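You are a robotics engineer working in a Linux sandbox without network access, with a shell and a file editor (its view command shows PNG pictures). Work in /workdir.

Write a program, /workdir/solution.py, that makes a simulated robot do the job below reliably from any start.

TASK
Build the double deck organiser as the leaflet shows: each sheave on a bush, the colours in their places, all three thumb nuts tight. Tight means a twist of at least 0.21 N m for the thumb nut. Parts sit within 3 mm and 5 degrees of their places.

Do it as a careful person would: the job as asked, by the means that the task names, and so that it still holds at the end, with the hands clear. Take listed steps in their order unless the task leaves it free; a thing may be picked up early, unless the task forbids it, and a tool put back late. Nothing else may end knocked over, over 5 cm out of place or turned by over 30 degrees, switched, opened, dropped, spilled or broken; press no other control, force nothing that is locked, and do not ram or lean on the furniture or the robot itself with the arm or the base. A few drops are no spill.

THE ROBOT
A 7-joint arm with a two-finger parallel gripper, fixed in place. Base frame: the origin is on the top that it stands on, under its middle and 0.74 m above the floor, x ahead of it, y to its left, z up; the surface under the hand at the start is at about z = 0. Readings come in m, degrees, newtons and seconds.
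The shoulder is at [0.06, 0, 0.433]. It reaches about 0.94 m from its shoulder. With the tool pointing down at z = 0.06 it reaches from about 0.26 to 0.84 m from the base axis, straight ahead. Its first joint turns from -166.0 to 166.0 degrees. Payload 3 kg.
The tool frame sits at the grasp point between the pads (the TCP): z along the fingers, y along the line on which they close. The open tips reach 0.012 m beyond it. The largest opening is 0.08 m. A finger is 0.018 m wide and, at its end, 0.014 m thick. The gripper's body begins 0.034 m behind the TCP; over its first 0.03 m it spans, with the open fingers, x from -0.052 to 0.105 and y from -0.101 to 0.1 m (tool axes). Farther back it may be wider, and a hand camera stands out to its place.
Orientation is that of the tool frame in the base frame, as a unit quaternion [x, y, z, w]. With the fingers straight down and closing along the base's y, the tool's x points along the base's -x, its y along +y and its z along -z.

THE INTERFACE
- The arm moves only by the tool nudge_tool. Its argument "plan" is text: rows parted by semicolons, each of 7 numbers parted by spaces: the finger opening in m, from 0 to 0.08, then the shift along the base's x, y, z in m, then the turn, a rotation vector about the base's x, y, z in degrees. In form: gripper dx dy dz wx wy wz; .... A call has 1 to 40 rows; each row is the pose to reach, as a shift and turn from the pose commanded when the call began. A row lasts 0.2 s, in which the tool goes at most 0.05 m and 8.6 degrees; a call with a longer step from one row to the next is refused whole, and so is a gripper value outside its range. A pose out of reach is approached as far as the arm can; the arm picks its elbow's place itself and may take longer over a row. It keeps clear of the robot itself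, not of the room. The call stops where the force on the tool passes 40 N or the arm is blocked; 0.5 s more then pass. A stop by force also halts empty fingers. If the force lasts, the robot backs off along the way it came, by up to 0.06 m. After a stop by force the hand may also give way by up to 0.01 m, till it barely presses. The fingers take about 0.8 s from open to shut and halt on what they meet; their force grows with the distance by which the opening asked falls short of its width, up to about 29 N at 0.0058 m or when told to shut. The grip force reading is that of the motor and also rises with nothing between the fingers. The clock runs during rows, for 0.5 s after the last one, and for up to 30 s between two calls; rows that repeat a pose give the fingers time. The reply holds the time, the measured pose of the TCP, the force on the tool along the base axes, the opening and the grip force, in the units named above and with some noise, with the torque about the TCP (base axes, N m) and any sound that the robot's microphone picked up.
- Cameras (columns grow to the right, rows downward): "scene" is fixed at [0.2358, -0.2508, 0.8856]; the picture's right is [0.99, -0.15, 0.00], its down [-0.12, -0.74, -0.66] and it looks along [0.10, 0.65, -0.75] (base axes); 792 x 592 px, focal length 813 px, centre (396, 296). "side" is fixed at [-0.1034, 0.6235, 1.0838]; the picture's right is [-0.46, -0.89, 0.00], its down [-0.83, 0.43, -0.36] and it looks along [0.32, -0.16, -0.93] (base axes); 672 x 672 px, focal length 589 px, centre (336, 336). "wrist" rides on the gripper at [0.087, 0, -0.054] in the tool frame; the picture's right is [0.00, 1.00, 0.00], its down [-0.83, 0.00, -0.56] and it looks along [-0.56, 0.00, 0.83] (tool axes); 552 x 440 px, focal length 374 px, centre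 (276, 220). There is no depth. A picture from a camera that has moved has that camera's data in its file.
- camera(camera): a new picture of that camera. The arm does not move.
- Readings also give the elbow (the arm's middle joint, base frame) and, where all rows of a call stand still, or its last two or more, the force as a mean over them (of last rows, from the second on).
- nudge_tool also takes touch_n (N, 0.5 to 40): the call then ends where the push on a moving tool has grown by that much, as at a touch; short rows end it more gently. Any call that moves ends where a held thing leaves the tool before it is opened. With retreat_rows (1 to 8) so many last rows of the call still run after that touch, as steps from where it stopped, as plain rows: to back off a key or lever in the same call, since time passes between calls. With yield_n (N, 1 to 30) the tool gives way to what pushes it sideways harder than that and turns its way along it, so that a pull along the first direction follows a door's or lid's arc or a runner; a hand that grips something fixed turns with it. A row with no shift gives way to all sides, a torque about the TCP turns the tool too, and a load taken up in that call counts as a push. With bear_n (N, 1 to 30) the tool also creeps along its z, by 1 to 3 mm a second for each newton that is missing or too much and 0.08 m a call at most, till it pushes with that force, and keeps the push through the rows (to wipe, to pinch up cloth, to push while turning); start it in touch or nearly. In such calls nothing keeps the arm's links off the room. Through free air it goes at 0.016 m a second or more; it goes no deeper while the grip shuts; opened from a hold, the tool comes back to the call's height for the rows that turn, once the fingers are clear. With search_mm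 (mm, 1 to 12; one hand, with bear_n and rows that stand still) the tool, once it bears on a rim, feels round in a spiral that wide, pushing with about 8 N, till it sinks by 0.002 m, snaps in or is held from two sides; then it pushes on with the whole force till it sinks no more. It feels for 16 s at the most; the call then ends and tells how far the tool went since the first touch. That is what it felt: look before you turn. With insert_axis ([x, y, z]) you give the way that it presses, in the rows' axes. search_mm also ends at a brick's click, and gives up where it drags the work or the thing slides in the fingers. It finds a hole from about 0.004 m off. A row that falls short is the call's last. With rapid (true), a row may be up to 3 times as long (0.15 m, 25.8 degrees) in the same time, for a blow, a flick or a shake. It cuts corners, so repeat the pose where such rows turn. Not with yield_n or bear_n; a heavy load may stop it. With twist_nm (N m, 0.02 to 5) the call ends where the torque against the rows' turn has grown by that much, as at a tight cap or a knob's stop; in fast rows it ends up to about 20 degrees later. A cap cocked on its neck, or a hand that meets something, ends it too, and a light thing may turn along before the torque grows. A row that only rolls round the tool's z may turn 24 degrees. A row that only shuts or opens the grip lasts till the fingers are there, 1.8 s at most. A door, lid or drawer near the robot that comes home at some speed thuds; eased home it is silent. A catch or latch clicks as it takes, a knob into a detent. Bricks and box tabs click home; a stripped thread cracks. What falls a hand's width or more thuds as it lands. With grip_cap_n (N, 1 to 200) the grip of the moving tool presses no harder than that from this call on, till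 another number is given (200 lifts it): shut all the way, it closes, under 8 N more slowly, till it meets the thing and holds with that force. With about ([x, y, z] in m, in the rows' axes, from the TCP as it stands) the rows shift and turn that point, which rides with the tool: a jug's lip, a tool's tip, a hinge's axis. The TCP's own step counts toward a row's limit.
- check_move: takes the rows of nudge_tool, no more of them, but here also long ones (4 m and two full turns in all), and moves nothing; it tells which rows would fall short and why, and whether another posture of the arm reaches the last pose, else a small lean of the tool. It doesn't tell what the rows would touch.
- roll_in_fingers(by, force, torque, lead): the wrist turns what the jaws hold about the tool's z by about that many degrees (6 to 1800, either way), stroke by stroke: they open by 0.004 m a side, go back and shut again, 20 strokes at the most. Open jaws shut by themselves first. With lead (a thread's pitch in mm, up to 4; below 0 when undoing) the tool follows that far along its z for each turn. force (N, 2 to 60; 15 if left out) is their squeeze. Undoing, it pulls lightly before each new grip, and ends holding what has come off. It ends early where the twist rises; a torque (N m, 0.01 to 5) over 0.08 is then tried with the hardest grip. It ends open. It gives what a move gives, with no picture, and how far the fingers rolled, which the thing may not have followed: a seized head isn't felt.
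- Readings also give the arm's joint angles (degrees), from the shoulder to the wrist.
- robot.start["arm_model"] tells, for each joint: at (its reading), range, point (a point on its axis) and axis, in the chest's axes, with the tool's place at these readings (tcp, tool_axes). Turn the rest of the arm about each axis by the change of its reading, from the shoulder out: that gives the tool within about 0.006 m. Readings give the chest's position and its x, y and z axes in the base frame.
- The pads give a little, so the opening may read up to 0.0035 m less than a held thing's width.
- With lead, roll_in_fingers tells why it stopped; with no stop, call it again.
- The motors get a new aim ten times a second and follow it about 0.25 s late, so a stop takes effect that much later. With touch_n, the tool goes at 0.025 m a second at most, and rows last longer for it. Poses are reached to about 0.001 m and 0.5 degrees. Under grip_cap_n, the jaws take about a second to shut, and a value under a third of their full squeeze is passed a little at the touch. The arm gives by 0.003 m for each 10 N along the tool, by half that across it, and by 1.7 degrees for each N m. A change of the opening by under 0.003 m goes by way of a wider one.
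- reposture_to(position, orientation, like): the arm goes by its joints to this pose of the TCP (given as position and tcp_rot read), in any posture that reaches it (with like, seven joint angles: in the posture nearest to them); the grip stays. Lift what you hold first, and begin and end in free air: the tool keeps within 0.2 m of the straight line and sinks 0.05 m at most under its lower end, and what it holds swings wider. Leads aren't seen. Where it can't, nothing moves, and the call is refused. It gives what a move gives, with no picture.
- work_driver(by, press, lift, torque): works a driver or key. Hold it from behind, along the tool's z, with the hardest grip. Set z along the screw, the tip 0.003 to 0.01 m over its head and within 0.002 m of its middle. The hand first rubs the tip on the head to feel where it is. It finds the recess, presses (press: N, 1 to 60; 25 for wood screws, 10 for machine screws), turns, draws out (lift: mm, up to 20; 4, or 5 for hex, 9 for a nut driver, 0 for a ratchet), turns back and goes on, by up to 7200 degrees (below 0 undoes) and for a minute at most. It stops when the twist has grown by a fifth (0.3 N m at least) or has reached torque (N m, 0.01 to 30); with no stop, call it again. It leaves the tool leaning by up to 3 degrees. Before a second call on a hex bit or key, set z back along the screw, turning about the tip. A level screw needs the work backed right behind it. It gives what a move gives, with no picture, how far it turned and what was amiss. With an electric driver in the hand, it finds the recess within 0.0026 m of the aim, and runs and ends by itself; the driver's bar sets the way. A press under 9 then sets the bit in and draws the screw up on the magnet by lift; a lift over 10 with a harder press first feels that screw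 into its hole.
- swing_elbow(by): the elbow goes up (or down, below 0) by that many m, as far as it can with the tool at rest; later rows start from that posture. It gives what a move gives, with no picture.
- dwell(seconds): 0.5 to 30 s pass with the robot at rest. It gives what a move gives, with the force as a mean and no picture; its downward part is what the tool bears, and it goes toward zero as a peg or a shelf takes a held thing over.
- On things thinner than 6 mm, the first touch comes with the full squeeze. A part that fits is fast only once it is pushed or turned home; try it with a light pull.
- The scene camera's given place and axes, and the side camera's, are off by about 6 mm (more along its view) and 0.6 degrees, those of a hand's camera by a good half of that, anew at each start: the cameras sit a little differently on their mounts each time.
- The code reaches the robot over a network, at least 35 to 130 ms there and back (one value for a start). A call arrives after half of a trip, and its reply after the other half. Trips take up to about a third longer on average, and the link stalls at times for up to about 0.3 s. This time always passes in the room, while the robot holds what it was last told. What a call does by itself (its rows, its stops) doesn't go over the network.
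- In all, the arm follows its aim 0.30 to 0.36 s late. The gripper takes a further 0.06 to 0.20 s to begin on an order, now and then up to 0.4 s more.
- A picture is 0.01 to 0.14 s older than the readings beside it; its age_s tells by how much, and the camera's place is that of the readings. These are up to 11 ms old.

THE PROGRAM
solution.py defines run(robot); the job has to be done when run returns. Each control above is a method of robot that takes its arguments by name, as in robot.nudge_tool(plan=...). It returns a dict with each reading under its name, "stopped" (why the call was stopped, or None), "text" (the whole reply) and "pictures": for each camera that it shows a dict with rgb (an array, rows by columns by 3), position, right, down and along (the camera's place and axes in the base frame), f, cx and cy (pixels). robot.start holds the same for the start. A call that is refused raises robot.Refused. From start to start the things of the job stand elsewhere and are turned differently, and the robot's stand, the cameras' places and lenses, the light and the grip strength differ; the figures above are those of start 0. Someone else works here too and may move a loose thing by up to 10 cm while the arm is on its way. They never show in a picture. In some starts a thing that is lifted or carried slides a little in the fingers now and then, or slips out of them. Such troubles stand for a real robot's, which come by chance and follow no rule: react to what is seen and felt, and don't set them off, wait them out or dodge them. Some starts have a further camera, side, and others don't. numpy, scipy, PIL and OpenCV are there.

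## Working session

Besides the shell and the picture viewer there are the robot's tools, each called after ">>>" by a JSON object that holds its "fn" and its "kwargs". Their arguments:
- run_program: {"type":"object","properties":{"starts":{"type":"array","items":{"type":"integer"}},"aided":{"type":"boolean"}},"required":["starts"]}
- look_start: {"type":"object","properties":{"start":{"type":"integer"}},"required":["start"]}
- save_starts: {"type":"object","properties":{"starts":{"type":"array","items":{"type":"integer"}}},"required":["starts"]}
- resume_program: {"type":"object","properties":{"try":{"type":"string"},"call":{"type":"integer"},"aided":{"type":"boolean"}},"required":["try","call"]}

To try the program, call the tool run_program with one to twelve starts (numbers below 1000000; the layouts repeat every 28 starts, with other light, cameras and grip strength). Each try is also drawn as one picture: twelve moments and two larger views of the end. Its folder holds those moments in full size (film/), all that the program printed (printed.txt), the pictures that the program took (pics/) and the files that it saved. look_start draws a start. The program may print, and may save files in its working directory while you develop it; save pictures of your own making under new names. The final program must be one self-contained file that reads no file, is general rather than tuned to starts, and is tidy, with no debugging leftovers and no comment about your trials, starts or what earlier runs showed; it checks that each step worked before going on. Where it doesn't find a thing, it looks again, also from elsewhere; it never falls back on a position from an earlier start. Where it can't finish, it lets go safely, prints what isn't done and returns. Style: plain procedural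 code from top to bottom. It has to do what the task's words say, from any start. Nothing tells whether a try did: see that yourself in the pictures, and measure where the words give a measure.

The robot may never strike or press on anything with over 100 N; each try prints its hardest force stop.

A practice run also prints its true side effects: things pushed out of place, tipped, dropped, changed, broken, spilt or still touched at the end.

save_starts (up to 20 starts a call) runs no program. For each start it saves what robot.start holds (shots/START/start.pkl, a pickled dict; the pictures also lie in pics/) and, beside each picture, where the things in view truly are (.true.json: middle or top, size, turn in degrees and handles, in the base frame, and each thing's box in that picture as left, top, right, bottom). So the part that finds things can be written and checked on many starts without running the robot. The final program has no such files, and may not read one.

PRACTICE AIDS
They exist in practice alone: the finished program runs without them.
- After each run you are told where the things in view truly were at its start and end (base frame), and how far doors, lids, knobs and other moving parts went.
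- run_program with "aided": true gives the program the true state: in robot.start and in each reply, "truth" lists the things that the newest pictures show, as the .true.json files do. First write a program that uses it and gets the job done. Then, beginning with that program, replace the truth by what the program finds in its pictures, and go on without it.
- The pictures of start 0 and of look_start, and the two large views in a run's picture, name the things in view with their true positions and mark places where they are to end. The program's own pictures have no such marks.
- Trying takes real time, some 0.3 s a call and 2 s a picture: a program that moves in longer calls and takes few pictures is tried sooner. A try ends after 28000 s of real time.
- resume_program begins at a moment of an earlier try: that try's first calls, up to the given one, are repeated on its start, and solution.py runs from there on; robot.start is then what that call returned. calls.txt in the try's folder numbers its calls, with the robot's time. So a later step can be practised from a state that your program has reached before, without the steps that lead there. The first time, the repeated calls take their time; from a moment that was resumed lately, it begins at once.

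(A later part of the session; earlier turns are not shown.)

```bash
cd /workdir; cat src/f_room.py src/g_survey.py
```

```text
# ---------------------------------------------------------------- what stands in the way

def tint(rgb):
    """Colour without brightness."""
    level = np.log(np.asarray(rgb, np.float32) + 8.0)
    return np.stack([level[..., 1] - level[..., 0], level[..., 1] - level[..., 2]], axis=-1)


def table_tint(views, base):
    """The tint of the table, taken from round the base."""
    grid = level_grid(base, (0.2, 0.08), 0.004, 0.0, base[2])
    beside = (abs((grid - on_base(base, [0, 0, 0])) @ turn_z(base[2])) > np.add(WOOD, 0.015)).any(axis=2)
    pictures = [from_above(view, grid) for view in views]
    return np.median(np.concatenate([tint(rgb[seen & beside]) for rgb, seen in pictures]), axis=0)


def long_patches(mask, pixels):
    _, patches, boxes, _ = cv2.connectedComponentsWithStats(mask)
    return mask * (np.hypot(boxes[:, cv2.CC_STAT_WIDTH], boxes[:, cv2.CC_STAT_HEIGHT]) > pixels)[patches]


def bare_table(view, reference):
    """Pixels that show bare table: smooth and of its tint, in light or shade."""
    rgb = cv2.GaussianBlur(view["rgb"].astype(np.float32), (0, 0), 1.2)
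    level = np.log(rgb + 25.0)
    rough = np.sqrt(sum((cv2.Sobel(level, -1, n, 1 - n, scale=1 / 8) ** 2).sum(axis=2) for n in (0, 1)))
    smooth = (rough < 0.035) & view["free"]
    off = tint(rgb) - reference
    alike = smooth & (np.linalg.norm(off, axis=2) < 0.08)
    if alike.mean() < 0.03:
        return alike
    off -= np.median(off[alike], axis=0)
    shade = np.log(rgb[..., 1] + 8.0) - np.log(np.median(rgb[..., 1][alike]) + 8.0)
    warm = 0.05 + 0.22 * (-shade).clip(0, 0.7)
    alike = smooth & (off[..., 0] > -warm) & (off[..., 0] < 0.08) & (abs(off[..., 1]) < 0.09) & (shade > -1.2)
    alike = cv2.morphologyEx((alike & (shade < 0.7)).astype(np.uint8), cv2.MORPH_OPEN, np.ones((5, 5)))
    return long_patches(alike, 70) > 0


def with_tape(view, table):
    """The bare table and the strips of tape on it."""
    rgb = cv2.GaussianBlur(view["rgb"].astype(np.float32), (0, 0), 1.2)
    hue = cv2.cvtColor(rgb / 255.0, cv2.COLOR_RGB2HSV)[..., 0]
    tape = long_patches(((redness(rgb) > 0.1) & (hue > 16) & (hue < 40)).astype(np.uint8), 100)
    gaps = cv2.morphologyEx(table.astype(np.uint8), cv2.MORPH_CLOSE, np.ones((21, 21)))
    return table | (cv2.dilate(tape, np.ones((11, 11))) & gaps > 0)


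def table_votes(views, points):
    """How many views see bare table through each point, and how many can tell at all."""
    table, seen = np.zeros((2, *points.shape[:2]), np.float32)
    for view in views:
        pixels = project(view, points)
        visible = sample(view["telling"], pixels) > 0.99
        table += visible * sample(view["table"], pixels)
        seen += visible
    return table, seen


def discount(views, points):
    """Pixels that show a known thing, the hull of these points, tell nothing of the table."""
    for view in views:
        ahead = points[(points - view["eye"]) @ view["axes"][:, 2] > 0.03]
        if len(ahead) > 2:
            hull = cv2.convexHull(project(view, ahead).round().astype(np.int32))
            cv2.fillConvexPoly(view["telling"], hull, 0)
            cv2.polylines(view["telling"], [hull], True, 0, 9)


def block(low, high, spacing):
    """Points on the faces of a box."""
    axes = [np.linspace(a, b, 2 + int((b - a) / spacing)) for a, b in zip(low, high)]
    points = np.stack(np.meshgrid(*axes), axis=-1).reshape(-1, 3)
    return points[(np.isclose(points, low) | np.isclose(points, high)).any(axis=1)]


def drum(radius, low, high, spacing):
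    """Points on the side of a cylinder about z."""
    ring = circle(radius, int(2 * np.pi * radius / spacing) + 1)[0]
    return np.array([[p.real, p.imag, z] for z in np.linspace(low, high, 2 + int((high - low) / spacing)) for p in ring])


def body(part):
    """Points on a part's surface."""
    top = HEIGHT[part["kind"]] / 2
    if part["kind"] == "plate":
        points = block((-PLATE[0], -PLATE[1], -top), (PLATE[0], PLATE[1], top), 0.007)
    elif part["kind"] == "nut":
        points = np.r_[drum(WIDTH["nut"] / 2, COLLAR[1] - top, top, 0.005), drum(COLLAR[0], -top, COLLAR[1] - top, 0.005)]
    else:
        points = drum(WIDTH[part["kind"]] / 2, -top, top, 0.005)
    return part["at"] + points @ part["axes"].T


def rack_under(plate):
    """Points round the stretch of the rack on which a plate lies."""
    return block((-0.072, -0.036, 0), (0.072, 0.036, RACK_TOP), 0.03) @ plate["axes"].T + plate["at"] * [1, 1, 0]


def find_boards(views, matches):
    """The leaning leaflets: printed planes, with axes along the foot, up the slope and off the face."""
    misses, points = cross_rays(matches)
    points = points[(abs(misses) < 0.7) & (points[:, 2] > 0.02)]
    chance = np.random.default_rng(0)
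    boards = []
    while len(points) > 25 and len(boards) < 3:
        trios = points[chance.integers(len(points), size=(3000, 3))]
        normals = np.cross(trios[:, 1] - trios[:, 0], trios[:, 2] - trios[:, 0])
        normals /= np.linalg.norm(normals, axis=1)[:, None] + 1e-12
        offsets = points[None] - trios[:, :1]
        on = (abs(np.einsum("ijk,ik->ij", offsets, normals)) < 0.003) & (np.linalg.norm(offsets, axis=2) < 0.25)
        on = on[(on.sum(axis=1) * (abs(abs(normals[:, 2]) - 0.5) < 0.25)).argmax()]
        if on.sum() < 25:
            break
        middle = np.median(points[on], axis=0)
        centroid = points[on].mean(axis=0)
        normal = np.linalg.svd(points[on] - centroid, full_matrices=False)[2][2]
        normal *= np.sign(normal[2])
        along = np.cross(UP, normal) / np.hypot(*normal[:2])
        slope = np.cross(normal, along)
        foot = centroid + along * ((middle - centroid) @ along) - slope * centroid[2] / slope[2]
        steps = np.arange(-0.6, 0.6001, 0.002)
        strip = foot + steps[:, None] * along + np.arange(0.02, 0.11, 0.005)[:, None, None] * slope
        table, seen = table_votes(views, strip)
        beside = steps[table.sum(axis=0) > 0.3 * seen.sum(axis=0) - 0.1]
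        ends = beside[beside < 0].max(initial=-0.6) + 0.003, beside[beside > 0].min(initial=0.6) - 0.003
        board = {"foot": foot, "axes": np.column_stack([along, slope, normal]), "ends": ends}
        if 0.25 < normal[2] < 0.75 and ends[1] - ends[0] > 0.1:
            boards.append(board)
        local = (points - foot) @ board["axes"]
        points = points[~on & ~((abs(local[:, 2]) < 0.03) & (local[:, 0] > ends[0]) & (local[:, 0] < ends[1]))]
    return boards


def find_walls(views, grid, bare):
    """Long straight edges of the table with wood beyond them, as (point, outward normal)."""
    wood = sum(seen * np.where(redness(rgb) > 0.15, 1.0, -1.0) for rgb, seen in (from_above(v, grid) for v in views)) > 0
    wide = cv2.morphologyEx(wood.astype(np.uint8), cv2.MORPH_OPEN, np.ones((25, 25)))
    rim = (wide > cv2.erode(wide, np.ones((3, 3)))) & (cv2.dilate(bare.astype(np.uint8), np.ones((9, 9))) > 0)
    points, table = grid[rim][:, :2], grid[bare][::20, :2]
    chance = np.random.default_rng(0)
    walls = []
    for _ in range(4):
        if len(points) < 80:
            break
        pairs = points[chance.integers(len(points), size=(300, 2))]
        pairs = pairs[np.linalg.norm(pairs[:, 0] - pairs[:, 1], axis=1) > 0.01]
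        normals = (pairs[:, 1] - pairs[:, 0])[:, ::-1] * [1, -1]
        normals /= np.linalg.norm(normals, axis=1)[:, None]
        on = abs(np.einsum("ijk,ik->ij", points[None] - pairs[:, :1], normals)) < 0.003
        on = on[on.sum(axis=1).argmax()]
        point = points[on].mean(axis=0)
        normal = np.linalg.svd(points[on] - point, full_matrices=False)[2][-1]
        normal *= np.sign(normal @ point)
        if on.sum() >= 80 and np.mean((table - point) @ normal > 0.01) < 0.01:
            walls.append((point, normal))
        points = points[~on]
    return walls


def board_heights(board, grid):
    """Height of a leaflet over each cell; -1 beside it."""
    offsets = grid - board["foot"]
    along, normal = offsets @ board["axes"][:, 0], board["axes"][:, 2]
    height = -(offsets @ normal) / normal[2]
    inside = (along > board["ends"][0]) & (along < board["ends"][1]) & (height > 0)
    return np.where(inside, np.minimum(height, BOARD_TOP), -1.0)


def map_room(views, matches, base, reference):
    """The table as a grid, with the leaflets, the robot's stand and the walls."""
    for view in views:
        view["table"], view["telling"] = with_tape(view, bare_table(view, reference)), view["free"].astype(np.uint8)
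    grid = level_grid(base, 0.66, CELL, 0.0)
    fixed, beyond = np.full((2, *grid.shape[:2]), -1.0, np.float32)
    for board in find_boards(views, matches):
        fixed = np.maximum(fixed, board_heights(board, grid), dtype=np.float32)
        beyond = np.maximum(beyond, (grid - board["foot"]) @ np.cross(UP, board["axes"][:, 0]) - BOARD_DEPTH)
        face = block((board["ends"][0], 0, -0.001), (board["ends"][1], BOARD_TOP / board["axes"][2, 1], 0), 0.04)
        discount(views, face @ board["axes"].T + board["foot"])
    low, high = STAND
    fixed[((grid > low) & (grid < high))[..., :2].all(axis=2)] = high[2]
    fixed[np.linalg.norm((grid - SHOULDER)[..., :2], axis=2) < COLUMN] = SHOULDER[2]
    discount(views, block(np.subtract(low, (0.03, 0.03, 0.06)), np.add(high, (0.03, 0.03, 0.0)), 0.05))
    table, seen = table_votes(views, grid)
    for point, normal in find_walls(views, grid, table > 0.3 * seen):
        beyond = np.maximum(beyond, (grid[..., :2] - point) @ normal)
    return {"grid": grid, "fixed": fixed, "beyond": beyond, "open": (fixed < 0) & (beyond < 0),
            "bare": table > 0.3 * seen}


def map_other_things(room, views, base, parts):
    """Add whatever else stands on the table, as high as no view sees the table through it."""
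    discount(views, on_base(base, block((-WOOD[0], -WOOD[1], 0), WOOD, 0.05)))
    discount(views, on_base(base, block((STUDS[2], -0.004, 0), (STUDS[0], 0.004, STUD_TOP), 0.05)))
    for part in parts:
        discount(views, body(part))
        if part["kind"] == "plate":
            discount(views, rack_under(part))
    table, seen = table_votes(views, room["grid"])
    covered = (table <= 0.3 * seen) & (seen > 1) & (cv2.erode(room["open"].astype(np.uint8), np.ones((11, 11))) > 0)
    levels, tops = np.arange(0.004, 0.125, 0.004), []
    for feet in np.array_split(room["grid"][covered], 1 + np.count_nonzero(covered) // 20000):
        table, seen = table_votes(views, feet[:, None] + levels[:, None] * UP)
        tops.append(0.004 * np.cumprod((table <= 0.2 * seen) & (seen > 1), axis=1).sum(axis=1))
    things = np.full(covered.shape, -1.0, np.float32)
    things[covered] = np.concatenate(tops)
    things[long_patches((things > 0.032).astype(np.uint8), 22) == 0] = -1.0
    room["fixed"] = np.maximum(room["fixed"], cv2.dilate(things, disc(2)))
    room["foreign"] = cv2.dilate(long_patches(covered.astype(np.uint8), 22), disc(2)) > 0
    room["fixed"][room["beyond"] > WALL_GAP] = 9.0
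    room["rack"] = room["round rack"] = heights_of(room, [rack_under(part) for part in parts if part["at"][2] > RACK_TOP])


def disc(radius):
    return (np.hypot(*np.mgrid[-radius:radius + 1, -radius:radius + 1]) <= radius + 0.3).astype(np.uint8)


def cells(room, points):
    """Rows and columns of the room's grid under these points."""
    index = np.rint((points[..., :2] - room["grid"][0, 0, :2]) / CELL).astype(np.int32).clip(0, len(room["grid"]) - 1)
    return index[..., 1], index[..., 0]


def heights_of(room, solids):
    """How high these solids, each the hull of its points, stand over each cell; -1 beside them."""
    heights = np.full(room["fixed"].shape, -1.0, np.float32)
    for points in sorted(solids, key=lambda p: p[:, 2].max()):
        cv2.fillConvexPoly(heights, cv2.convexHull(np.column_stack(cells(room, points)[::-1])), points[:, 2].max())
    return heights


def update_rack(room, views, part):
    """The rack is a frame under the plates: leave out of it where these views show the table and where a part reaches down."""
    if part["kind"] == "plate" and abs(body(part)[:, 2].min() - RACK_TOP) < 0.002 and part["axes"][2, 2] > 0.99:
        room["round rack"] = np.maximum(room["round rack"], heights_of(room, [rack_under(part)]))
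    rack = room["round rack"] > 0
    if rack.any():
        table, _ = table_votes(views, room["grid"][rack][None] + np.array([0.003, 0.008])[:, None, None] * UP)
        rack[rack] = table.sum(axis=0) < 1.5
        low = body(part)[body(part)[:, 2] < RACK_TOP - 0.003]
        rack &= heights_of(room, [low] if len(low) else []) < 0
        room["rack"] = np.where(cv2.morphologyEx(rack.astype(np.uint8), cv2.MORPH_OPEN, disc(1)), room["round rack"], np.float32(-1.0))


# ---------------------------------------------------------------- looking round

def viewpoint(target, height, yaw, tilt):
    """The pose at which the camera, at this height, has the target in mid-picture."""
    axes = tool_axes([0, 0, 0, yaw, 0, tilt])
    along = axes @ CAMERA_AXES[:, 2]
    eye = np.r_[target[:2], 0.0] + along * height / along[2]
    place = eye - axes @ CAMERA_IN_TOOL
    return np.r_[place, yaw_within_range(yaw, place), 0.0, tilt]


def locate_base(job):
    """Rough place and line of the base, seen from close to the robot: (x, y, yaw)."""
    here = job["pose"]
    hints = [(0.0, *here[:2], 0.0)]
    for name, picture in job["robot"].start["pictures"].items():
        if name != "wrist":
            view = {"rgb": picture["rgb"], "f": picture["f"], "centre": np.array([picture["cx"], picture["cy"]]),
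                    "eye": np.array(picture["position"]), "free": np.ones(picture["rgb"].shape[:2], bool),
                    "axes": np.column_stack([picture["right"], picture["down"], picture["along"]])}
            hints.append(spot_base(view, (0, 0), 0.8, range(0, 180, 9), 0.005))
    first = bearing(max(hints)[1:3])
    move(job, np.r_[here[:2], max(here[2], HIGH), here[3:]])
    move(job, np.r_[turn_z(bearing(here)) @ [NEAR, 0, HIGH], here[3:]])
    for swing in (0, 35, -35, 70, -70, 105, -105, 140, -140):
        angle = wrap(first + swing)
        pose = np.r_[turn_z(angle) @ [NEAR, 0, HIGH], angle, 0.0, 5.0]
        if objection(job, [pose]) or not move(job, pose):
            continue
        view = take_view(job)
        score, x, y, yaw = spot_base(view, turn_z(angle) @ [0.55, 0, 0], 0.42, range(0, 180, 6), 0.004)
        if score > 0.5:
            return np.array(spot_base(view, (x, y), 0.16, yaw + np.arange(-5, 6), 0.001)[1:])
    return None


def survey(job, base, looks):
    """Take pictures round the base. A look is (along, across, height, yaw, tilt), with
    along, across and yaw counted away from the robot."""
    along = turn_z(base[2])[:, 0]
    across = np.cross(UP, along)
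    along, across = (axis * np.copysign(1.0, axis[:2] @ base[:2]) for axis in (along, across))
    hand = np.cross(across, along)[2]
    views = []
    for a, b, height, yaw, tilt in looks:
        pose = viewpoint(np.r_[base[:2], 0.0] + a * along + b * across, height, bearing(across) + hand * yaw, tilt)
        if not objection(job, [pose]) and move(job, pose):
            views.append(take_view(job))
    return views
```

```bash
cd /workdir; cat src/g_tumble.py
```

```text
# ---------------------------------------------------------------- parts in any pose

def edge_model(kind, upper, whole):
    """Points and tangents of the edges that a part shows to an eye over its x, z quarter.
    The eye is on its upper or under side; unless whole, only the edges of that face count."""
    top = HEIGHT[kind] / 2 - CHAMFERS[kind]
    flanks = np.zeros((0, 3))
    if kind == "plate":
        lines = [(*plate_outline(), top)]
    else:
        radius, bore, _ = RINGS[kind]
        near, far, face = top, -top, radius
        if kind == "nut":
            near, far, face = (top, COLLAR[1] - top, radius) if upper else (top - COLLAR[1], -top, COLLAR[0])
        lines = [(*circle(bore + 0.0002, 24 if whole else 72), top), (*circle(face - 0.0004, 18 if whole else 72), top)]
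        if whole:
            rim, normals = circle(radius - 0.0004, 24)
            lines += [(rim, normals, near), (rim[normals.real > 0.1], normals[normals.real > 0.1], far)]
            sides = radius * np.exp(1j * np.radians((-90, 90, -30, 0, 30) if kind == "nut" else (-90, 90)))
            flanks = np.array([[side.real, side.imag, z] for side in sides for z in np.linspace(near, far, 6)[1:-1]])
    points = [np.column_stack([places.real, places.imag, np.full(len(places), z)]) for places, _, z in lines]
    tangents = [np.column_stack([-normals.imag, normals.real, np.zeros(len(normals))]) for _, normals, _ in lines]
    return np.float32([np.concatenate([*points, flanks]), np.concatenate([*tangents, np.tile(UP, (len(flanks), 1))])])


def frames(z, toward):
    """Axes with these z's, and their x's as near to a direction as that allows."""
    y = np.cross(z, toward)
    y, z = (axis / (np.linalg.norm(axis, axis=-1, keepdims=True) + 1e-12) for axis in (y, z))
    return np.stack([np.cross(y, z), y, z], axis=-1)


def edge_match(view, kind, places, axes, whole):
    """For each pose of a part: how much of its edges lies on those of the picture, and how much is in it."""
    eye = view["eye"] - places
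    upper = (eye * axes[..., 2]).sum(axis=1) > 0
    facing = frames(np.where(upper[:, None], axes[..., 2], -axes[..., 2]), axes[..., 0] if kind == "plate" else eye)
    to_camera = np.float32(facing.transpose(0, 2, 1) @ view["axes"])
    models = np.array([edge_model(kind, side, whole) for side in (False, True)])[upper.astype(int)]
    points, tangents = models[:, 0] @ to_camera - np.float32(eye @ view["axes"])[:, None], models[:, 1] @ to_camera
    flat = points[..., :2] / points[..., 2:].clip(1e-4)
    u, v = np.moveaxis(tangents[..., :2] - flat * tangents[..., 2:], -1, 0)
    length = np.hypot(u, v) + 1e-6
    pixels = np.float32(view["centre"]) + np.float32(view["f"]) * flat
    seen, field = sample(view["free"], pixels), sample(view["edges"], pixels)
    if kind == "plate":  # seen edge on, it would fit any straight line
        seen = seen * (3 * (facing[..., 2] * eye).sum(axis=1) / np.linalg.norm(eye, axis=1) - 0.6).clip(0, 1)[:, None]
    along = (field[..., 0] * (v * v - u * u) - field[..., 1] * 2 * u * v) / length
    return (seen * along).sum(axis=1), (seen * length).sum(axis=1)


def pose_scores(views, kind, places, axes, whole=True):
    """For each pose of a part, how well these views bear it out: 1 at best."""
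    scores = []
    for batch in np.array_split(np.arange(len(places)), 1 + len(places) // 4000):
        matched, seen = np.sum([edge_match(view, kind, places[batch], axes[batch], whole) for view in views], axis=0)
        scores.append(matched / seen.clip((110 if whole and kind == "plate" else 50) * min(len(views), 2)))
    return np.concatenate(scores)


def pin_down(views, part, reach):
    """The part where these views show it, at its height and within reach of where it was expected."""
    turns = np.arange(-4, 5) * 0.6 if part["kind"] == "plate" else np.zeros(1)
    for half, step, turns in ((reach, reach / 10, turns), (reach / 8, reach / 32, turns / 6)):
        spots = level_grid(part["at"], half, step, part["at"][2]).reshape(-1, 3)
        places = np.tile(spots, (len(turns), 1))
        axes = np.repeat([turn_z(turn) @ part["axes"] for turn in turns], len(spots), axis=0)
        scores = pose_scores(views, part["kind"], places, axes, abs(part["axes"][2, 2]) < 0.9)
        part = dict(part, at=places[scores.argmax()], axes=axes[scores.argmax()], score=scores.max())
    return part


def without_long_edges(view, kind, target):
    """The view without the straight edges that are longer than a ring is wide."""
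    reach = WIDTH[kind] * view["f"] / np.linalg.norm(view["eye"] - target)
    soft = cv2.GaussianBlur(view["edges"], (0, 0), 1.2)
    strength = np.linalg.norm(soft, axis=2)
    angle = np.arctan2(soft[..., 1], soft[..., 0]) / 2
    pixels = np.dstack(np.mgrid[:len(soft), :len(soft[0])][::-1])
    along = np.dstack([-np.sin(angle), np.cos(angle)])
    goes_on = [[(sample(soft, pixels + way * share * along) * soft).sum(axis=2) / (strength * (strength + 0.1) + 1e-6)
                for share in (0.5, 1.0)] for way in (reach, -reach)]
    return dict(view, edges=view["edges"] * (1 - np.min(goes_on, axis=1).max(axis=0).clip(0, 1))[..., None])


def roundness(views, kind, spots):
    """How much edges of all directions gather round each spot, in the views that show it."""
    total, count = 0.0, 0.0
    for view in views:
        blur = 0.4 * WIDTH[kind] * view["f"] / np.linalg.norm(view["eye"] - spots.mean(axis=0))
        edges = view["edges"] * view["free"][..., None]
        mixed = (cv2.GaussianBlur(np.linalg.norm(edges, axis=2), (0, 0), blur)
                 - np.linalg.norm(cv2.GaussianBlur(edges, (0, 0), blur), axis=2))
        pixels = project(view, np.resize(spots, (len(spots) // 1000 + 1, 1000, 3)))
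        seen = sample(view["free"], pixels) > 0.99
        total, count = total + seen * np.log(sample(mixed, pixels).clip(0.001)), count + seen
    return np.where(count > 1, total / count.clip(1), -9.0).ravel()[:len(spots)]


def rested(kind, places, axes):
    """The nearest poses in which a part rests on the bare table, on a face or on its rim."""
    on_rim = (abs(axes[:, 2, 2]) < 0.7) & (kind != "plate")
    heights = np.where(on_rim, WIDTH[kind], HEIGHT[kind]) / 2
    z = axes[..., 2] * np.where(on_rim[:, None], 1 - UP, UP)
    return np.column_stack([places[:, :2], heights]), frames(z, axes[..., 0])


def best_poses(views, kind, places, axes, keep, resting):
    """Improve the best of these poses by ever smaller random steps: (places, axes, scores)."""
    chance = np.random.default_rng(0)
    soft = [dict(view, edges=cv2.GaussianBlur(view["edges"], (0, 0), 1.5)) for view in views]
    if resting:
        places, axes = rested(kind, places, axes)
    order = np.argsort(-pose_scores(soft, kind, places, axes))
    _, unlike = np.unique(np.column_stack([places / 0.01, 1.5 * axes[..., 2]])[order].round(), axis=0, return_index=True)
    places, axes = (values[order[np.sort(unlike)[:keep]]] for values in (places, axes))
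    scale = (3, 1, 1, 1 / PLATE[1], 1 / PLATE[0], 1 / PLATE[0]) if kind == "plate" else (1, 1, 1, *[2 / WIDTH[kind]] * 3)
    for spread in 0.003 * 0.78 ** np.arange(14):
        steps = chance.normal(size=(len(places), 100, 6)) * (chance.random((len(places), 100, 6)) < 0.5) * scale * spread
        steps[:, 0] = 0.0
        places = (places[:, None] + steps[..., :3] @ axes.transpose(0, 2, 1)).reshape(-1, 3)
        axes = np.repeat(axes, 100, axis=0) @ Rotation.from_rotvec(steps[..., 3:].reshape(-1, 3)).as_matrix()
        if resting:
            places, axes = rested(kind, places, axes)
        scores = pose_scores(soft if spread > 0.0012 else views, kind, places, axes)
        best = scores.reshape(-1, 100).argmax(axis=1) + np.arange(0, len(scores), 100)
        places, axes, scores = places[best], axes[best], scores[best]
    return places, axes, scores


def levelled(kind, axes):
    """The axes with a slight lean taken out, and z upward where both faces are alike."""
    z = axes[:, 2] * (1.0 if kind == "nut" else np.copysign(1.0, axes[2, 2]))
    slight = abs(z[2]) > np.cos(np.radians(1.5 if kind == "plate" else 7.0))
    return frames(z * UP if slight else z, axes[:, 0])


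def scattered_poses(kind, spots, count, yaw, yaw_spread):
    """Random poses near these spots: (places, axes). A plate lies, or stands on edge, roughly along yaw."""
    chance = np.random.default_rng(1)
    places = spots[chance.integers(len(spots), size=count)] + chance.uniform(-0.002, 0.002, (count, 3))
    if kind == "plate":
        angles = chance.normal(size=(count, 3)) * (yaw_spread, 10, 40) + (yaw, 0, 0)
        angles[:, 1:] *= chance.random((count, 2)) ** (2, 1)
        angles[::4] = angles[::4] * (1, 0.5, 0.5) + (0, 0, 90)
    else:
        angles = chance.uniform(0, 360, (count, 3)) * (1, 1, 0)
    return places, Rotation.from_euler("ZYX", angles, degrees=True).as_matrix()


def poses_on_holes(views, base, centre):
    """Poses that put two holes of a plate on holes in the pictures, or on studs: (places, axes)."""
    heights = np.arange(0.006, 0.095, 0.004)
    grids = np.array([level_grid(centre, 0.26, 0.001, height) for height in heights])
    score = np.array([outline_score(edge_field(views, grid)[0], 0.001, circle(PLATE_HOLE)) for grid in grids])
    summits = score == ndimage.maximum_filter(score, (3, 9, 9))
    holes = np.r_[grids[summits][np.argsort(-score[summits])[:300]],
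                  on_base(base, np.array([[stud, 0.0, height] for stud in STUDS for height in heights[7:]]))]
    ways = holes[None] - holes[:, None]
    apart = np.linalg.norm(ways, axis=2)
    middles, along = [], []
    for pitches in (1, 2):
        first, second = np.nonzero((abs(apart - pitches * STUDS[0]) < 0.003) & (abs(ways[..., 2]) < apart / 2))
        middles.append(holes[first] + (pitches - 1) / 2 * ways[first, second])
        along.append(ways[first, second])
    middles, along = np.concatenate(middles), np.concatenate(along)
    level = frames(np.cross(along, np.cross(UP, along)), along)
    axes = level[:, None] @ Rotation.from_rotvec(np.outer(np.arange(-56, 57, 8), [1, 0, 0]), degrees=True).as_matrix()
    return (middles[:, None] - PLATE[2] / 2 * axes[..., 2]).reshape(-1, 3), axes.reshape(-1, 3, 3)


def find_poses(views, name, places, axes):
    """Parts of this name that the views show near these poses, the likeliest first."""
    kind = name.split()[-1]
    found = [new_part(name, place, levelled(kind, turn), score * (1.15 if resting else 1.0))
             for resting in (True, False)
             for place, turn, score in zip(*best_poses(views, kind, places, axes, 10 + len(places) // 4000, resting))]
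    return sorted(found, key=lambda part: -part["score"])


def tone_of(views, part):
    """A part's colour, as a multiple of the table's."""
    if part["kind"] == "plate":
        points = block((-0.085, -0.011, 0.0), (0.085, 0.011, 0.0), 0.022)
    else:
        points = drum(np.mean(RINGS[part["kind"]][:2]), 0.0, 0.0, 0.002)
    points = part["at"] + points @ part["axes"].T
    tones = []
    for view in views:
        pixels = project(view, points[None])
        seen = sample(view["free"], pixels) > 0.99
        if seen.any() and view["table"].any():
            tones.append((sample(view["rgb"], pixels)[seen] + 1.0) / np.median(view["rgb"][view["table"]], axis=0))
    return np.median(np.concatenate(tones), axis=0) if tones else None


def has_its_colour(views, part):
    tone = tone_of(views, part)
    if tone is None:
        return True
    red, green, blue = tone
    return {"bush": green > 1.5 * blue and red > green,
            "nut": 0.85 * blue < green < 1.4 * blue and 0.85 * green < red < 2.0 * green,
            "middle plate": green > 0.4 and red < 1.9 * blue,
            "cover plate": green < 0.55 and red < 2.5 * blue,
            "white sheave": sheave_colour(tone / 0.7) == "white",
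            "black sheave": sheave_colour(tone) == "black"}.get(part["name"], sheave_colour(tone) in part["name"])
```

```bash
cd /workdir; cat src/h_plan.py
```

```text
# ---------------------------------------------------------------- finding a way

def hand_points(opening, with_gap=False):
    """Points on the fingers, the gripper, its camera and the wrist; also on the gap between the tips if asked."""
    finger = np.concatenate([block((-0.009, opening / 2, z - 0.012), (0.009, opening / 2 + thick, z), 0.006)
                             for z, thick in FINGER])
    gap = [block((-0.008, -opening / 2, 0.01), (0.008, opening / 2, TIP), 0.008)] if with_gap else []
    return np.concatenate([finger, finger * [1, -1, 1], *gap, block(*CAMERA_BODY, 0.007) @ CAMERA_AXES.T + CAMERA_IN_TOOL,
                           *(block(low, high, 0.009) for low, high in HAND),
                           drum(0.046, -0.15, -0.105, 0.015), drum(0.055, -0.29, -0.15, 0.02)])


def solid_heights(job, without=None):
    """How high everything solid stands but one part; the thin studs and the open rack are left out."""
    solids = job["built"] + [body(part) for part in job["parts"] if part is not without]
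    return np.maximum(heights_of(job["room"], solids), job["room"]["fixed"])


def height_map(job, without=None):
    """How high everything stands but the part that is to be gripped; -1 over bare table."""
    heights = np.maximum(solid_heights(job, without), job["room"]["studs"])
    on_rack = without and without["kind"] == "plate" and body(without)[:, 2].min() > RACK_TOP - 0.003
    return heights if on_rack else np.maximum(heights, job["room"]["rack"])


def with_margins(heights):
    return [cv2.dilate(heights, disc(round(margin / CELL))) + margin for margin in MARGINS]


def clearance(room, levels, points, poses):
    """For each pose, the widest margin by which these points of the tool keep off everything."""
    margins = np.zeros(len(poses))
    for batch in np.array_split(np.arange(len(poses)), 1 + len(poses) // 200) if len(poses) else []:
        world = np.float32(points) @ np.float32(tool_axes(poses[batch])).transpose(0, 2, 1)
        world += poses[batch, None, :3]
        under = np.ravel_multi_index(cells(room, world), levels[0].shape)
        passed = sum((world[..., 2] > level.take(under)).all(axis=1) for level in levels)
        margins[batch] = np.r_[0.0, MARGINS][passed * (world[..., 2].min(axis=1) > 0.001)]
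    return margins


def in_sight(room, heights, eyes, target):
    points = target + np.geomspace(0.02, 1.0, 80)[:, None, None] * (eyes - target)
    return (points[..., 2] > heights[cells(room, points)]).all(axis=0)


def without_hidden(room, heights, view, height):
    """The view without the pixels in which something higher hides what lies at this height."""
    rows, columns = view["free"].shape
    ways = rays(view, np.mgrid[0:columns:2, 0:rows:2].T.reshape(-1, 2))
    ways /= ways[:, 2:].clip(None, -0.05)
    hidden = np.any([heights[cells(room, view["eye"] + ways * (level - view["eye"][2]))] > level
                     for level in height + np.arange(0.005, 0.075, 0.003)], axis=0)
    hidden = cv2.resize(np.uint8(hidden).reshape(-1, (columns + 1) // 2), (columns, rows))
    return dict(view, free=view["free"] & (hidden == 0))


def wrist_reach(poses):
    axes = tool_axes(poses)
    flange = poses[:, :3] - 0.21 * axes[..., 2] - SHOULDER
    inward = -flange + axes[..., 2] * (flange * axes[..., 2]).sum(axis=1, keepdims=True)
    return np.linalg.norm(flange + 0.088 * inward / np.linalg.norm(inward, axis=1, keepdims=True), axis=1)


def arm_strain(poses):
    """How far the wrist would be outside the range in which the arm is at ease; much more where it is out of reach."""
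    reach = wrist_reach(poses)
    return abs(reach - reach.clip(*EASY_REACH)) + 30 * abs(reach - reach.clip(*FULL_REACH))


def lifted(pose, height):
    """The pose at this height or more, moved out from the robot where the arm cannot fold so tightly."""
    outward = turn_z(bearing(pose[:3] - SHOULDER))[:, 0]
    poses = np.array([shifted(pose, max(height - pose[2], 0.0) * UP + way * outward) for way in np.arange(0.0, 0.2, 0.005)])
    return poses[np.argmax(wrist_reach(poses) > FULL_REACH[0] + 0.005)] if height > pose[2] else pose


def pose_costs(job, levels, points, poses):
    """What speaks against each pose: a small margin, a strained arm, a lean, a long turn and having failed before."""
    failed = sum((abs(poses - pose) < (0.008, 0.008, 0.004, 14, 7, 7)).all(axis=1) for pose in job["failed"])
    return (0.016 / clearance(job["room"], levels, points, poses).clip(1e-6) + 80 * arm_strain(poses)
            + abs(poses[:, 3:] - [job["pose"][3], 0.0, 0.0]) @ [1 / 300, 1 / 12, 1 / 20] + 4 * failed)


def cheapest_first(choices):
    return sorted(choices, key=lambda choice: choice["cost"])


def way_is_clear(job, levels, points, stops):
    """A wide margin all the way; only its ends may be as tight as they are."""
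    legs = []
    for start, goal in zip(stops, stops[1:]):
        length = np.linalg.norm(goal[:3] - start[:3]) + np.radians(abs(goal[3:] - start[3:])) @ [0.11, 0.25, 0.25]
        legs.append(between(start, goal, np.linspace(0, 1, 2 + int(length / 0.012))))
    poses = np.concatenate(legs)
    margins = clearance(job["room"], levels, points, poses)
    needed = np.full(len(poses), MARGINS[-1])
    for end in (0, -1):
        needed[np.linalg.norm(poses[:, :2] - poses[end, :2], axis=1) < 0.04] = 0.0
    tight = max(min(margins[0], margins[-1]) - 0.0021, 0.001 * (margins[0] > 0))
    return (margins >= np.maximum(needed, tight)).all() and margins[-1] > 0


def find_way(job, goal, then=()):
    """Stops on the lowest clear way to a goal, turning over the base if there is no room elsewhere."""
    start = job["pose"]
    points = hand_points(job["reading"]["opening"])
    if job["held"]:
        points = np.r_[points, job["held"]["points"]]
    levels = with_margins(height_map(job))
    refused = []
    for height in min(start[2], goal[2]) + np.array([0.0, 0.03, 0.07, 0.12, 0.18, 0.25, 0.32]):
        first, last = lifted(start, height), lifted(goal, height)
        hubs = [np.r_[job["base"][:2] * share, max(height, 0.15)] for share in (1.0, 0.75)]
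        for middle in [[], *([np.r_[hub, start[3:]], np.r_[hub, goal[3:]]] for hub in hubs)]:
            stops = [start, first, *middle, last, goal]
            stops = [stop for before, stop in zip(stops, stops[1:]) if abs(stop - before).max() > 1e-4] or [goal]
            if refused.count(len(middle)) < 3 and way_is_clear(job, levels, points, [start, *stops]):
                reason = objection(job, [*stops, *then])
                if not reason or "no clear posture" in reason:
                    return None if reason else stops
                refused.append(len(middle))
    return None


def follow(job, stops):
    return all(move(job, stop, 0.03) for stop in stops)


def coax(job, place):
    """Go straight to a place, turning the hand back wherever the last joint is at its end."""
    for _ in range(6):
        if move(job, np.r_[place, job["pose"][3:]], 0.03):
            return True
        ease = np.clip(job["reading"]["joint angles"][6] + np.mean(YAW_RANGE), -20, 20)
        move(job, job["pose"] + [0, 0, 0, ease, 0, 0], touch_n=5.0)
    return False


def unwind(job):
    """Bring an arm that has twisted itself back to its easy posture, high over the table."""
    angle = bearing(job["base"])
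    pose = np.r_[turn_z(angle) @ [0.42, 0.0, 0.36], angle, 0.0, 0.0]
    if coax(job, lifted(job["pose"], pose[2])[:3]) and coax(job, pose[:3]):
        try:
            job["reading"] = job["robot"].reposture_to(
                position=pose[:3].tolist(), orientation=Rotation.from_matrix(tool_axes(pose)).as_quat().tolist(),
                like=[angle, -10.0, 0.0, 152.0, 0.0, 38.0, 0.0])
            adopt_measured_pose(job)
        except job["robot"].Refused:
            print("the arm keeps its posture")


def go_to_best(job, choices, hover):
    """Go so high over the best of these choices that the arm can reach. None if there is none."""
    if choices and not job["held"] and abs(job["reading"]["joint angles"][2]) > 120:
        unwind(job)
    if job["reading"]["elbow"][2] < 0.5:
        job["reading"] = job["robot"].swing_elbow(by=0.25)
    for again in (False, True):
        refused = []
        for choice in choices:
            pose = choice["pose"]
            if len(refused) < 12 and not any((abs(pose - other) < (0.04, 0.04, 0.04, 18, 7, 10)).all() for other in refused):
                stops = find_way(job, lifted(pose, pose[2] + hover), [pose] if hover else [])
                if stops:
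                    return choice if follow(job, stops) else None
                refused.append(pose)
        if again or not refused or abs(job["reading"]["joint angles"][2]) < 60:
            return None
        unwind(job)


def look_round(job, target, height, count):
    """Pictures of a place from several sides, each unlike those before."""
    heights = height_map(job)
    poses = np.array([viewpoint(target, height + rise, yaw, tilt)
                      for rise in (0.0, 0.06, 0.14) for yaw in range(0, 360, 15) for tilt in (0, 15, 30)])
    eyes = poses[:, :3] + tool_axes(poses) @ CAMERA_IN_TOOL
    turned = poses[:, 3] - np.degrees(np.arctan2(poses[:, 1], poses[:, 0])) - np.mean(YAW_RANGE)
    good = ((clearance(job["room"], with_margins(heights), hand_points(job["reading"]["opening"]), poses) == MARGINS[-1])
            & in_sight(job["room"], solid_heights(job), eyes, target + 0.014 * UP) & (abs(turned) < np.ptp(YAW_RANGE) / 2)
            & (arm_strain(poses) < 0.2))
    hidden = np.mean([~in_sight(job["room"], heights, eyes, target + point) for point in drum(0.008, 0, 0, 0.007)], axis=0)
    costs = 10 * eyes[:, 2] + 80 * arm_strain(poses) + poses[:, 5] / 50 + 2 * hidden
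    views = []
    for _ in range(count):
        order = np.argsort(costs + abs(poses[:, 3] - job["pose"][3]) / 150)
        if not go_to_best(job, [{"pose": poses[n]} for n in order if good[n]], 0.0):
            break
        views.append(view_with_table(job))
        costs += 30 * (0.6 * height - np.linalg.norm((eyes - views[-1]["eye"])[:, :2], axis=1)).clip(0)
    return views


def view_with_table(job):
    view = take_view(job)
    return dict(view, table=bare_table(view, job["tint"]), telling=view["free"])


# ---------------------------------------------------------------- choosing how to handle a part

def stud_through(job, part):
    """The stud that passes through a part, if any."""
    studs = [0.0] if part["kind"] == "plate" else STUDS
    on = [stud for stud in studs if np.hypot(*(on_base(job["base"], [stud, 0, 0]) - part["at"])[:2]) < WIDTH[part["kind"]] / 5]
    return on[0] if on and body(part)[:, 2].min() < STUD_TOP - 0.004 else None


def lean_in_hand(part, poses):
    """The tilt at which a part, gripped at these poses, would be upright."""
    axis = part["axes"][:, 2] @ tool_axes(poses)
    lean = np.degrees(np.arctan2(axis[:, 0], -axis[:, 2]))
    return lean if part["kind"] == "nut" else wrap(2 * lean - 24) / 2 + 12


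def grip_turns(part, tilts):
    """Turns of the tool with the jaws across a part or, where it stands on edge, on its faces: (poses, widths)."""
    axis = part["axes"][:, 2] * np.copysign(1.0, part["axes"][2, 2])
    first = bearing(part["axes"][:, 0] if part["kind"] == "plate" or axis[2] > 0.9999 else axis)
    poses = turned_poses(yaws_round(part["at"], first, 180.0 if part["kind"] == "plate" else 5.0), [0.0], tilts)
    sideways = tool_axes(poses)[..., 1] @ axis
    on_faces = abs(sideways) > 0.99 * np.hypot(*axis[:2]) + (axis[2] > 0.4)
    poses[:, 4] = np.where(on_faces, np.degrees(np.arcsin(axis[2])) * np.sign(sideways),
                           np.degrees(np.arctan2(-sideways, axis[2] + 1e-3)))
    good = abs(poses[:, 4]) < (33 if part["kind"] == "plate" else 16)
    if part["kind"] == "plate" and not on_faces.any():
        poses[:, 4] -= poses[:, 4].clip(-22, 22) * (body(part)[:, 2].min() < 0.006 or abs(axis[2]) < 0.97)
        poses[:, 5] -= lean_in_hand(part, poses * [1, 1, 1, 1, 1, 0])
    return poses[good], np.where(on_faces, HEIGHT[part["kind"]], WIDTH[part["kind"]])[good]


def grip_offsets(part, width, awkward):
    """Where the open jaws may be, from a part's middle: (cost, along, aside, lift, opening), best first."""
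    plate = part["kind"] == "plate"
    far = 0.013 if width == WIDTH["sheave"] else 0.0065
    ways = ((0.012, 0.024, 0.05, 0.075) if plate else (0.004, far))[:None if awkward else 1 + plate]
    alongs = (0.0, *ways, *-np.array(ways))
    asides = [(0.0, 0.006, 0.0), (0.0, 0.003, 0.5)]
    if awkward or plate:
        asides += [(share * (0.037 - width / 2), 0.003, 1.5 + abs(share)) for share in (0.5, -0.5, 1.0, -1.0)]
    lifts = (0.0,) if part["sure"] or not awkward else (0.0, 0.0028) if plate else (0.0, 0.003, 0.006)
    return sorted((cost + (50 if plate else 300) * abs(along) + 900 * lift, along, aside, lift, min(width + 2 * (gap + abs(aside)), 0.08))
                  for along in alongs for aside, gap, cost in asides for lift in lifts)


def placed_for_grip(part, turns, width, along, aside, lift):
    """These turns of the tool with the pads on a part; those that would barely catch it are left out."""
    kind, axes = part["kind"], tool_axes(turns)
    on_faces = width < WIDTH[kind]
    middle = part["at"] + part["axes"][:, 2] * (COLLAR[1] / 2 if kind == "nut" and not on_faces else 0.0)
    ahead = part["axes"][:, 0] if kind == "plate" else frames(np.tile(UP, (len(turns), 1)), axes[..., 1])[..., 1]
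    pads = middle + along * ahead - aside * axes[..., 1]
    depth = abs(axes[:, 2]) @ [0.009, 0.0, PAD]
    if kind == "plate" and not on_faces:
        low_edge = pads[:, 2] - PLATE[1] * abs(axes[..., 1] @ part["axes"][:, 2])
        tips, top = np.maximum(low_edge - 0.0035, 0.0018) + lift, low_edge + 0.003
    else:
        tips = np.maximum(pads[:, 2] - depth, body(part)[:, 2].min() + 0.003) + lift
        top = part["at"][2] + (0.4 * WIDTH[kind] if on_faces else abs(part["axes"][2, 2]) * HEIGHT[kind] / 2)
    pads[:, 2] = tips + depth
    return np.column_stack([pads - axes[..., 2] * (TIP - PAD), turns[:, 3:]])[tips < top - 0.0025]


def grip_choices(job, part, awkward):
    """Ways to grip a part that keep clear of everything else, best first."""
    heights = height_map(job, part)
    levels, choices = with_margins(heights), []
    plate, upright = part["kind"] == "plate", part["axes"][2, 2] > 0.9999
    turns, widths = grip_turns(part, [0] if not awkward else TILTS[:7] if plate else TILTS)
    for width in np.unique(widths):
        for cost, along, aside, lift, opening in grip_offsets(part, width, awkward):
            poses = placed_for_grip(part, turns[widths == width], width, along, aside, lift)
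            if not len(poses) or sum(choice["cost"] < cost + 4 for choice in choices) > 30:
                continue
            costs = cost + pose_costs(job, levels, hand_points(opening, stud_through(job, part) is None), poses)
            lean = lean_in_hand(part, poses)
            square = (abs(lean) < 1.0) & (abs(tool_axes(poses)[..., 1] @ part["axes"][:, 2]) < 0.03) & (
                abs(along) < 0.03 if plate else upright and lift < 0.004 and abs(along) < 0.007)
            askew = abs(lean - lean.clip(min(TILTS), max(TILTS))) if width == WIDTH[part["kind"]] else 90.0
            eyes = poses[:, :3] + HOVER * UP + tool_axes(poses) @ CAMERA_IN_TOOL
            hidden = ~in_sight(job["room"], heights, eyes, part["at"] + 0.008 * UP) & part["sure"]
            totals = costs + 3 * hidden + (6.0 if plate else 2.0) * ~square + askew / 6
            choices += [{"cost": totals[n], "pose": poses[n], "opening": opening, "width": width,
                         "square": square[n], "hidden": hidden[n]} for n in np.flatnonzero(costs < 20)]
    return cheapest_first(choices)


def roominess(job, without=None):
    """How good each cell is for a part to lie in, and which cells are bare table."""
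    room, grid = job["room"], job["room"]["grid"]
    bare = cv2.morphologyEx(room["bare"].astype(np.uint8), cv2.MORPH_CLOSE, disc(20)) > 0
    bare &= room["open"] & (height_map(job, without) < 0)
    space = CELL * cv2.distanceTransform(bare.astype(np.uint8), cv2.DIST_L2, 5)
    reach = np.linalg.norm(grid, axis=2)
    return (space.clip(0, 0.07) - 0.08 * np.linalg.norm(grid[..., :2] - 0.8 * job["base"][:2], axis=2)
            - 0.5 * abs(reach - reach.clip(0.38, 0.62))), bare


def drag_ways(job, part):
    """The straight ways along which a part can slide, each as a list of ever longer (shift, cost)."""
    room, plate = job["room"], part["kind"] == "plate"
    worth, _ = roominess(job, part)
    inner = part["at"] + (0.75 if plate else 0.9) * (body(part) - part["at"])
    if plate:
        inner += np.outer((inner - part["at"]) @ part["axes"][:, 0] / 4, part["axes"][:, 0])
    grips = part["at"] + np.outer([-0.07, 0.0, 0.07], part["axes"][:, 0]) * plate
    firm, loose = height_map(dict(job, parts=[]), part), solid_heights(job, part)
    ways = []
    for angle in np.r_[job["base"][2] + np.arange(0, 360, 22.5), bearing(part["axes"][:, 0]) + np.array([0, 180])]:
        shifts = np.outer(np.r_[0.0, DRAGS] * (2.5 if plate else 1.0), turn_z(angle)[:, 0])
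        met, pushed = ((inner[:, 2] + 0.003 < heights[cells(room, inner + shifts[:, None])]).sum(axis=1) for heights in (firm, loose))
        blocked, pushes = np.maximum.accumulate(met) > 1.1 * met[0] + 12 * plate, np.maximum.accumulate(pushed) > 1.1 * pushed[0]
        gains = worth[cells(room, grips + shifts[:, None])].mean(axis=1) + 0.3 * np.r_[0.0, DRAGS]
        ways.append(list(zip(shifts[~blocked], (4 * pushes - 200 * (gains - gains[0]))[~blocked]))[1:])
    return ways


def drags_from(job, levels, spot, ways, opening, side):
    """Ways to put the tip of one finger, or of both shut, on a spot and to draw it along."""
    points = hand_points(opening)
    poses = turned_poses(yaws_round(spot, 0.0, 5.0), ROLLS + STEEP_ROLLS, TILTS + STEEP_TILTS)
    axes = tool_axes(poses)
    corners = np.column_stack([-np.sign(axes[:, 2, :2].round(3)) * [0.009, 0.007 if side else 0.014], np.full(len(poses), TIP)])
    corners[:, 1] += side * (opening / 2 + 0.007)
    poses[:, :3] = spot - np.einsum("ijk,ik->ij", axes, corners)
    poses = poses[(arm_strain(poses) < 0.3) & (poses[:, 2] + (axes[:, 2] @ points.T).min(axis=1) > 0.004)]
    costs = pose_costs(job, levels, points, poses)
    best = np.argsort(costs)[:min(150, np.count_nonzero(costs < 25))]
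    poses, costs, choices = poses[best], costs[best] + abs(side), []
    for way in ways:
        margins = MARGINS[-1]
        for shift, cost in way:
            margins = np.minimum(margins, clearance(job["room"], levels, points, shifted(poses, shift)))
            choices += [{"cost": costs[n] + 0.008 / margins[n] + cost, "pose": poses[n], "opening": opening, "way": shift}
                        for n in np.flatnonzero(margins)]
    return choices


def drag_choices(job, part):
    """Ways to draw a part toward more room with a finger on its top, best first."""
    kind, upright = part["kind"], abs(part["axes"][2, 2])
    spots = [part["at"] + min(HEIGHT[kind] / max(upright, 0.01), WIDTH[kind]) / 2 * UP]
    if kind != "plate" and upright > 0.9:
        rim = spots[0] + np.mean(RINGS[kind][:2]) * np.array([turn_z(angle)[:, 0] for angle in job["base"][2] + np.arange(0, 360, 45)])
        spots = spots * (kind != "sheave") + list(rim[np.argsort(-roominess(job, part)[0][cells(job["room"], rim)])])
    levels, ways = with_margins(height_map(job, part)), drag_ways(job, part)
    choices = []
    for spot in spots:
        choices += [choice for fingers in ((0.0, 0), (0.08, 1), (0.08, -1)) for choice in drags_from(job, levels, spot, ways, *fingers)]
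        if any(choice["cost"] < 6 for choice in choices):
            break
    return cheapest_first(choices)


def set_down_choices(job):
    """Poses that put the held part on a clear spot of the table, as nearly upright as may be, best first."""
    held, grid = job["held"], job["room"]["grid"]
    worth, bare = roominess(job)
    levels = with_margins(np.where(bare, -1.0, height_map(job).clip(0.004)).astype(np.float32))
    hand = hand_points(held["width"] + 0.008)
    rolls = [20.0, -20.0] if job["reading"]["opening"] < HEIGHT["plate"] + 0.004 else [0.0]  # a plate on edge is to topple
    choices = []
    for cell in peaks(worth, 15, -1.0)[:10]:
        poses = turned_poses(yaws_round(grid[cell], 0.0, 10.0), rolls, [*TILTS, np.clip(held["lean"], min(TILTS), max(TILTS))])
        axes = tool_axes(poses)
        poses[:, :3] = grid[cell] - axes @ held["offset"]
        poses[:, 2] = 0.0012 - np.minimum((axes[:, 2] @ held["points"].T).min(axis=1), (axes[:, 2] @ hand.T).min(axis=1) - 0.001)
        rising = axes[:, 2] @ held["axes"][:, 2]
        askew = np.degrees(np.arccos((rising if held["part"]["kind"] == "nut" else abs(rising)).clip(-1, 1)))
        costs = pose_costs(job, levels, np.r_[hand, held["points"]], poses) - 40 * worth[cell]
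        totals = costs + np.minimum(askew, 48 + abs(askew - 90)) / 6
        choices += [{"cost": totals[n], "pose": poses[n]} for n in np.flatnonzero(costs < 20)]
    return cheapest_first(choices)
```

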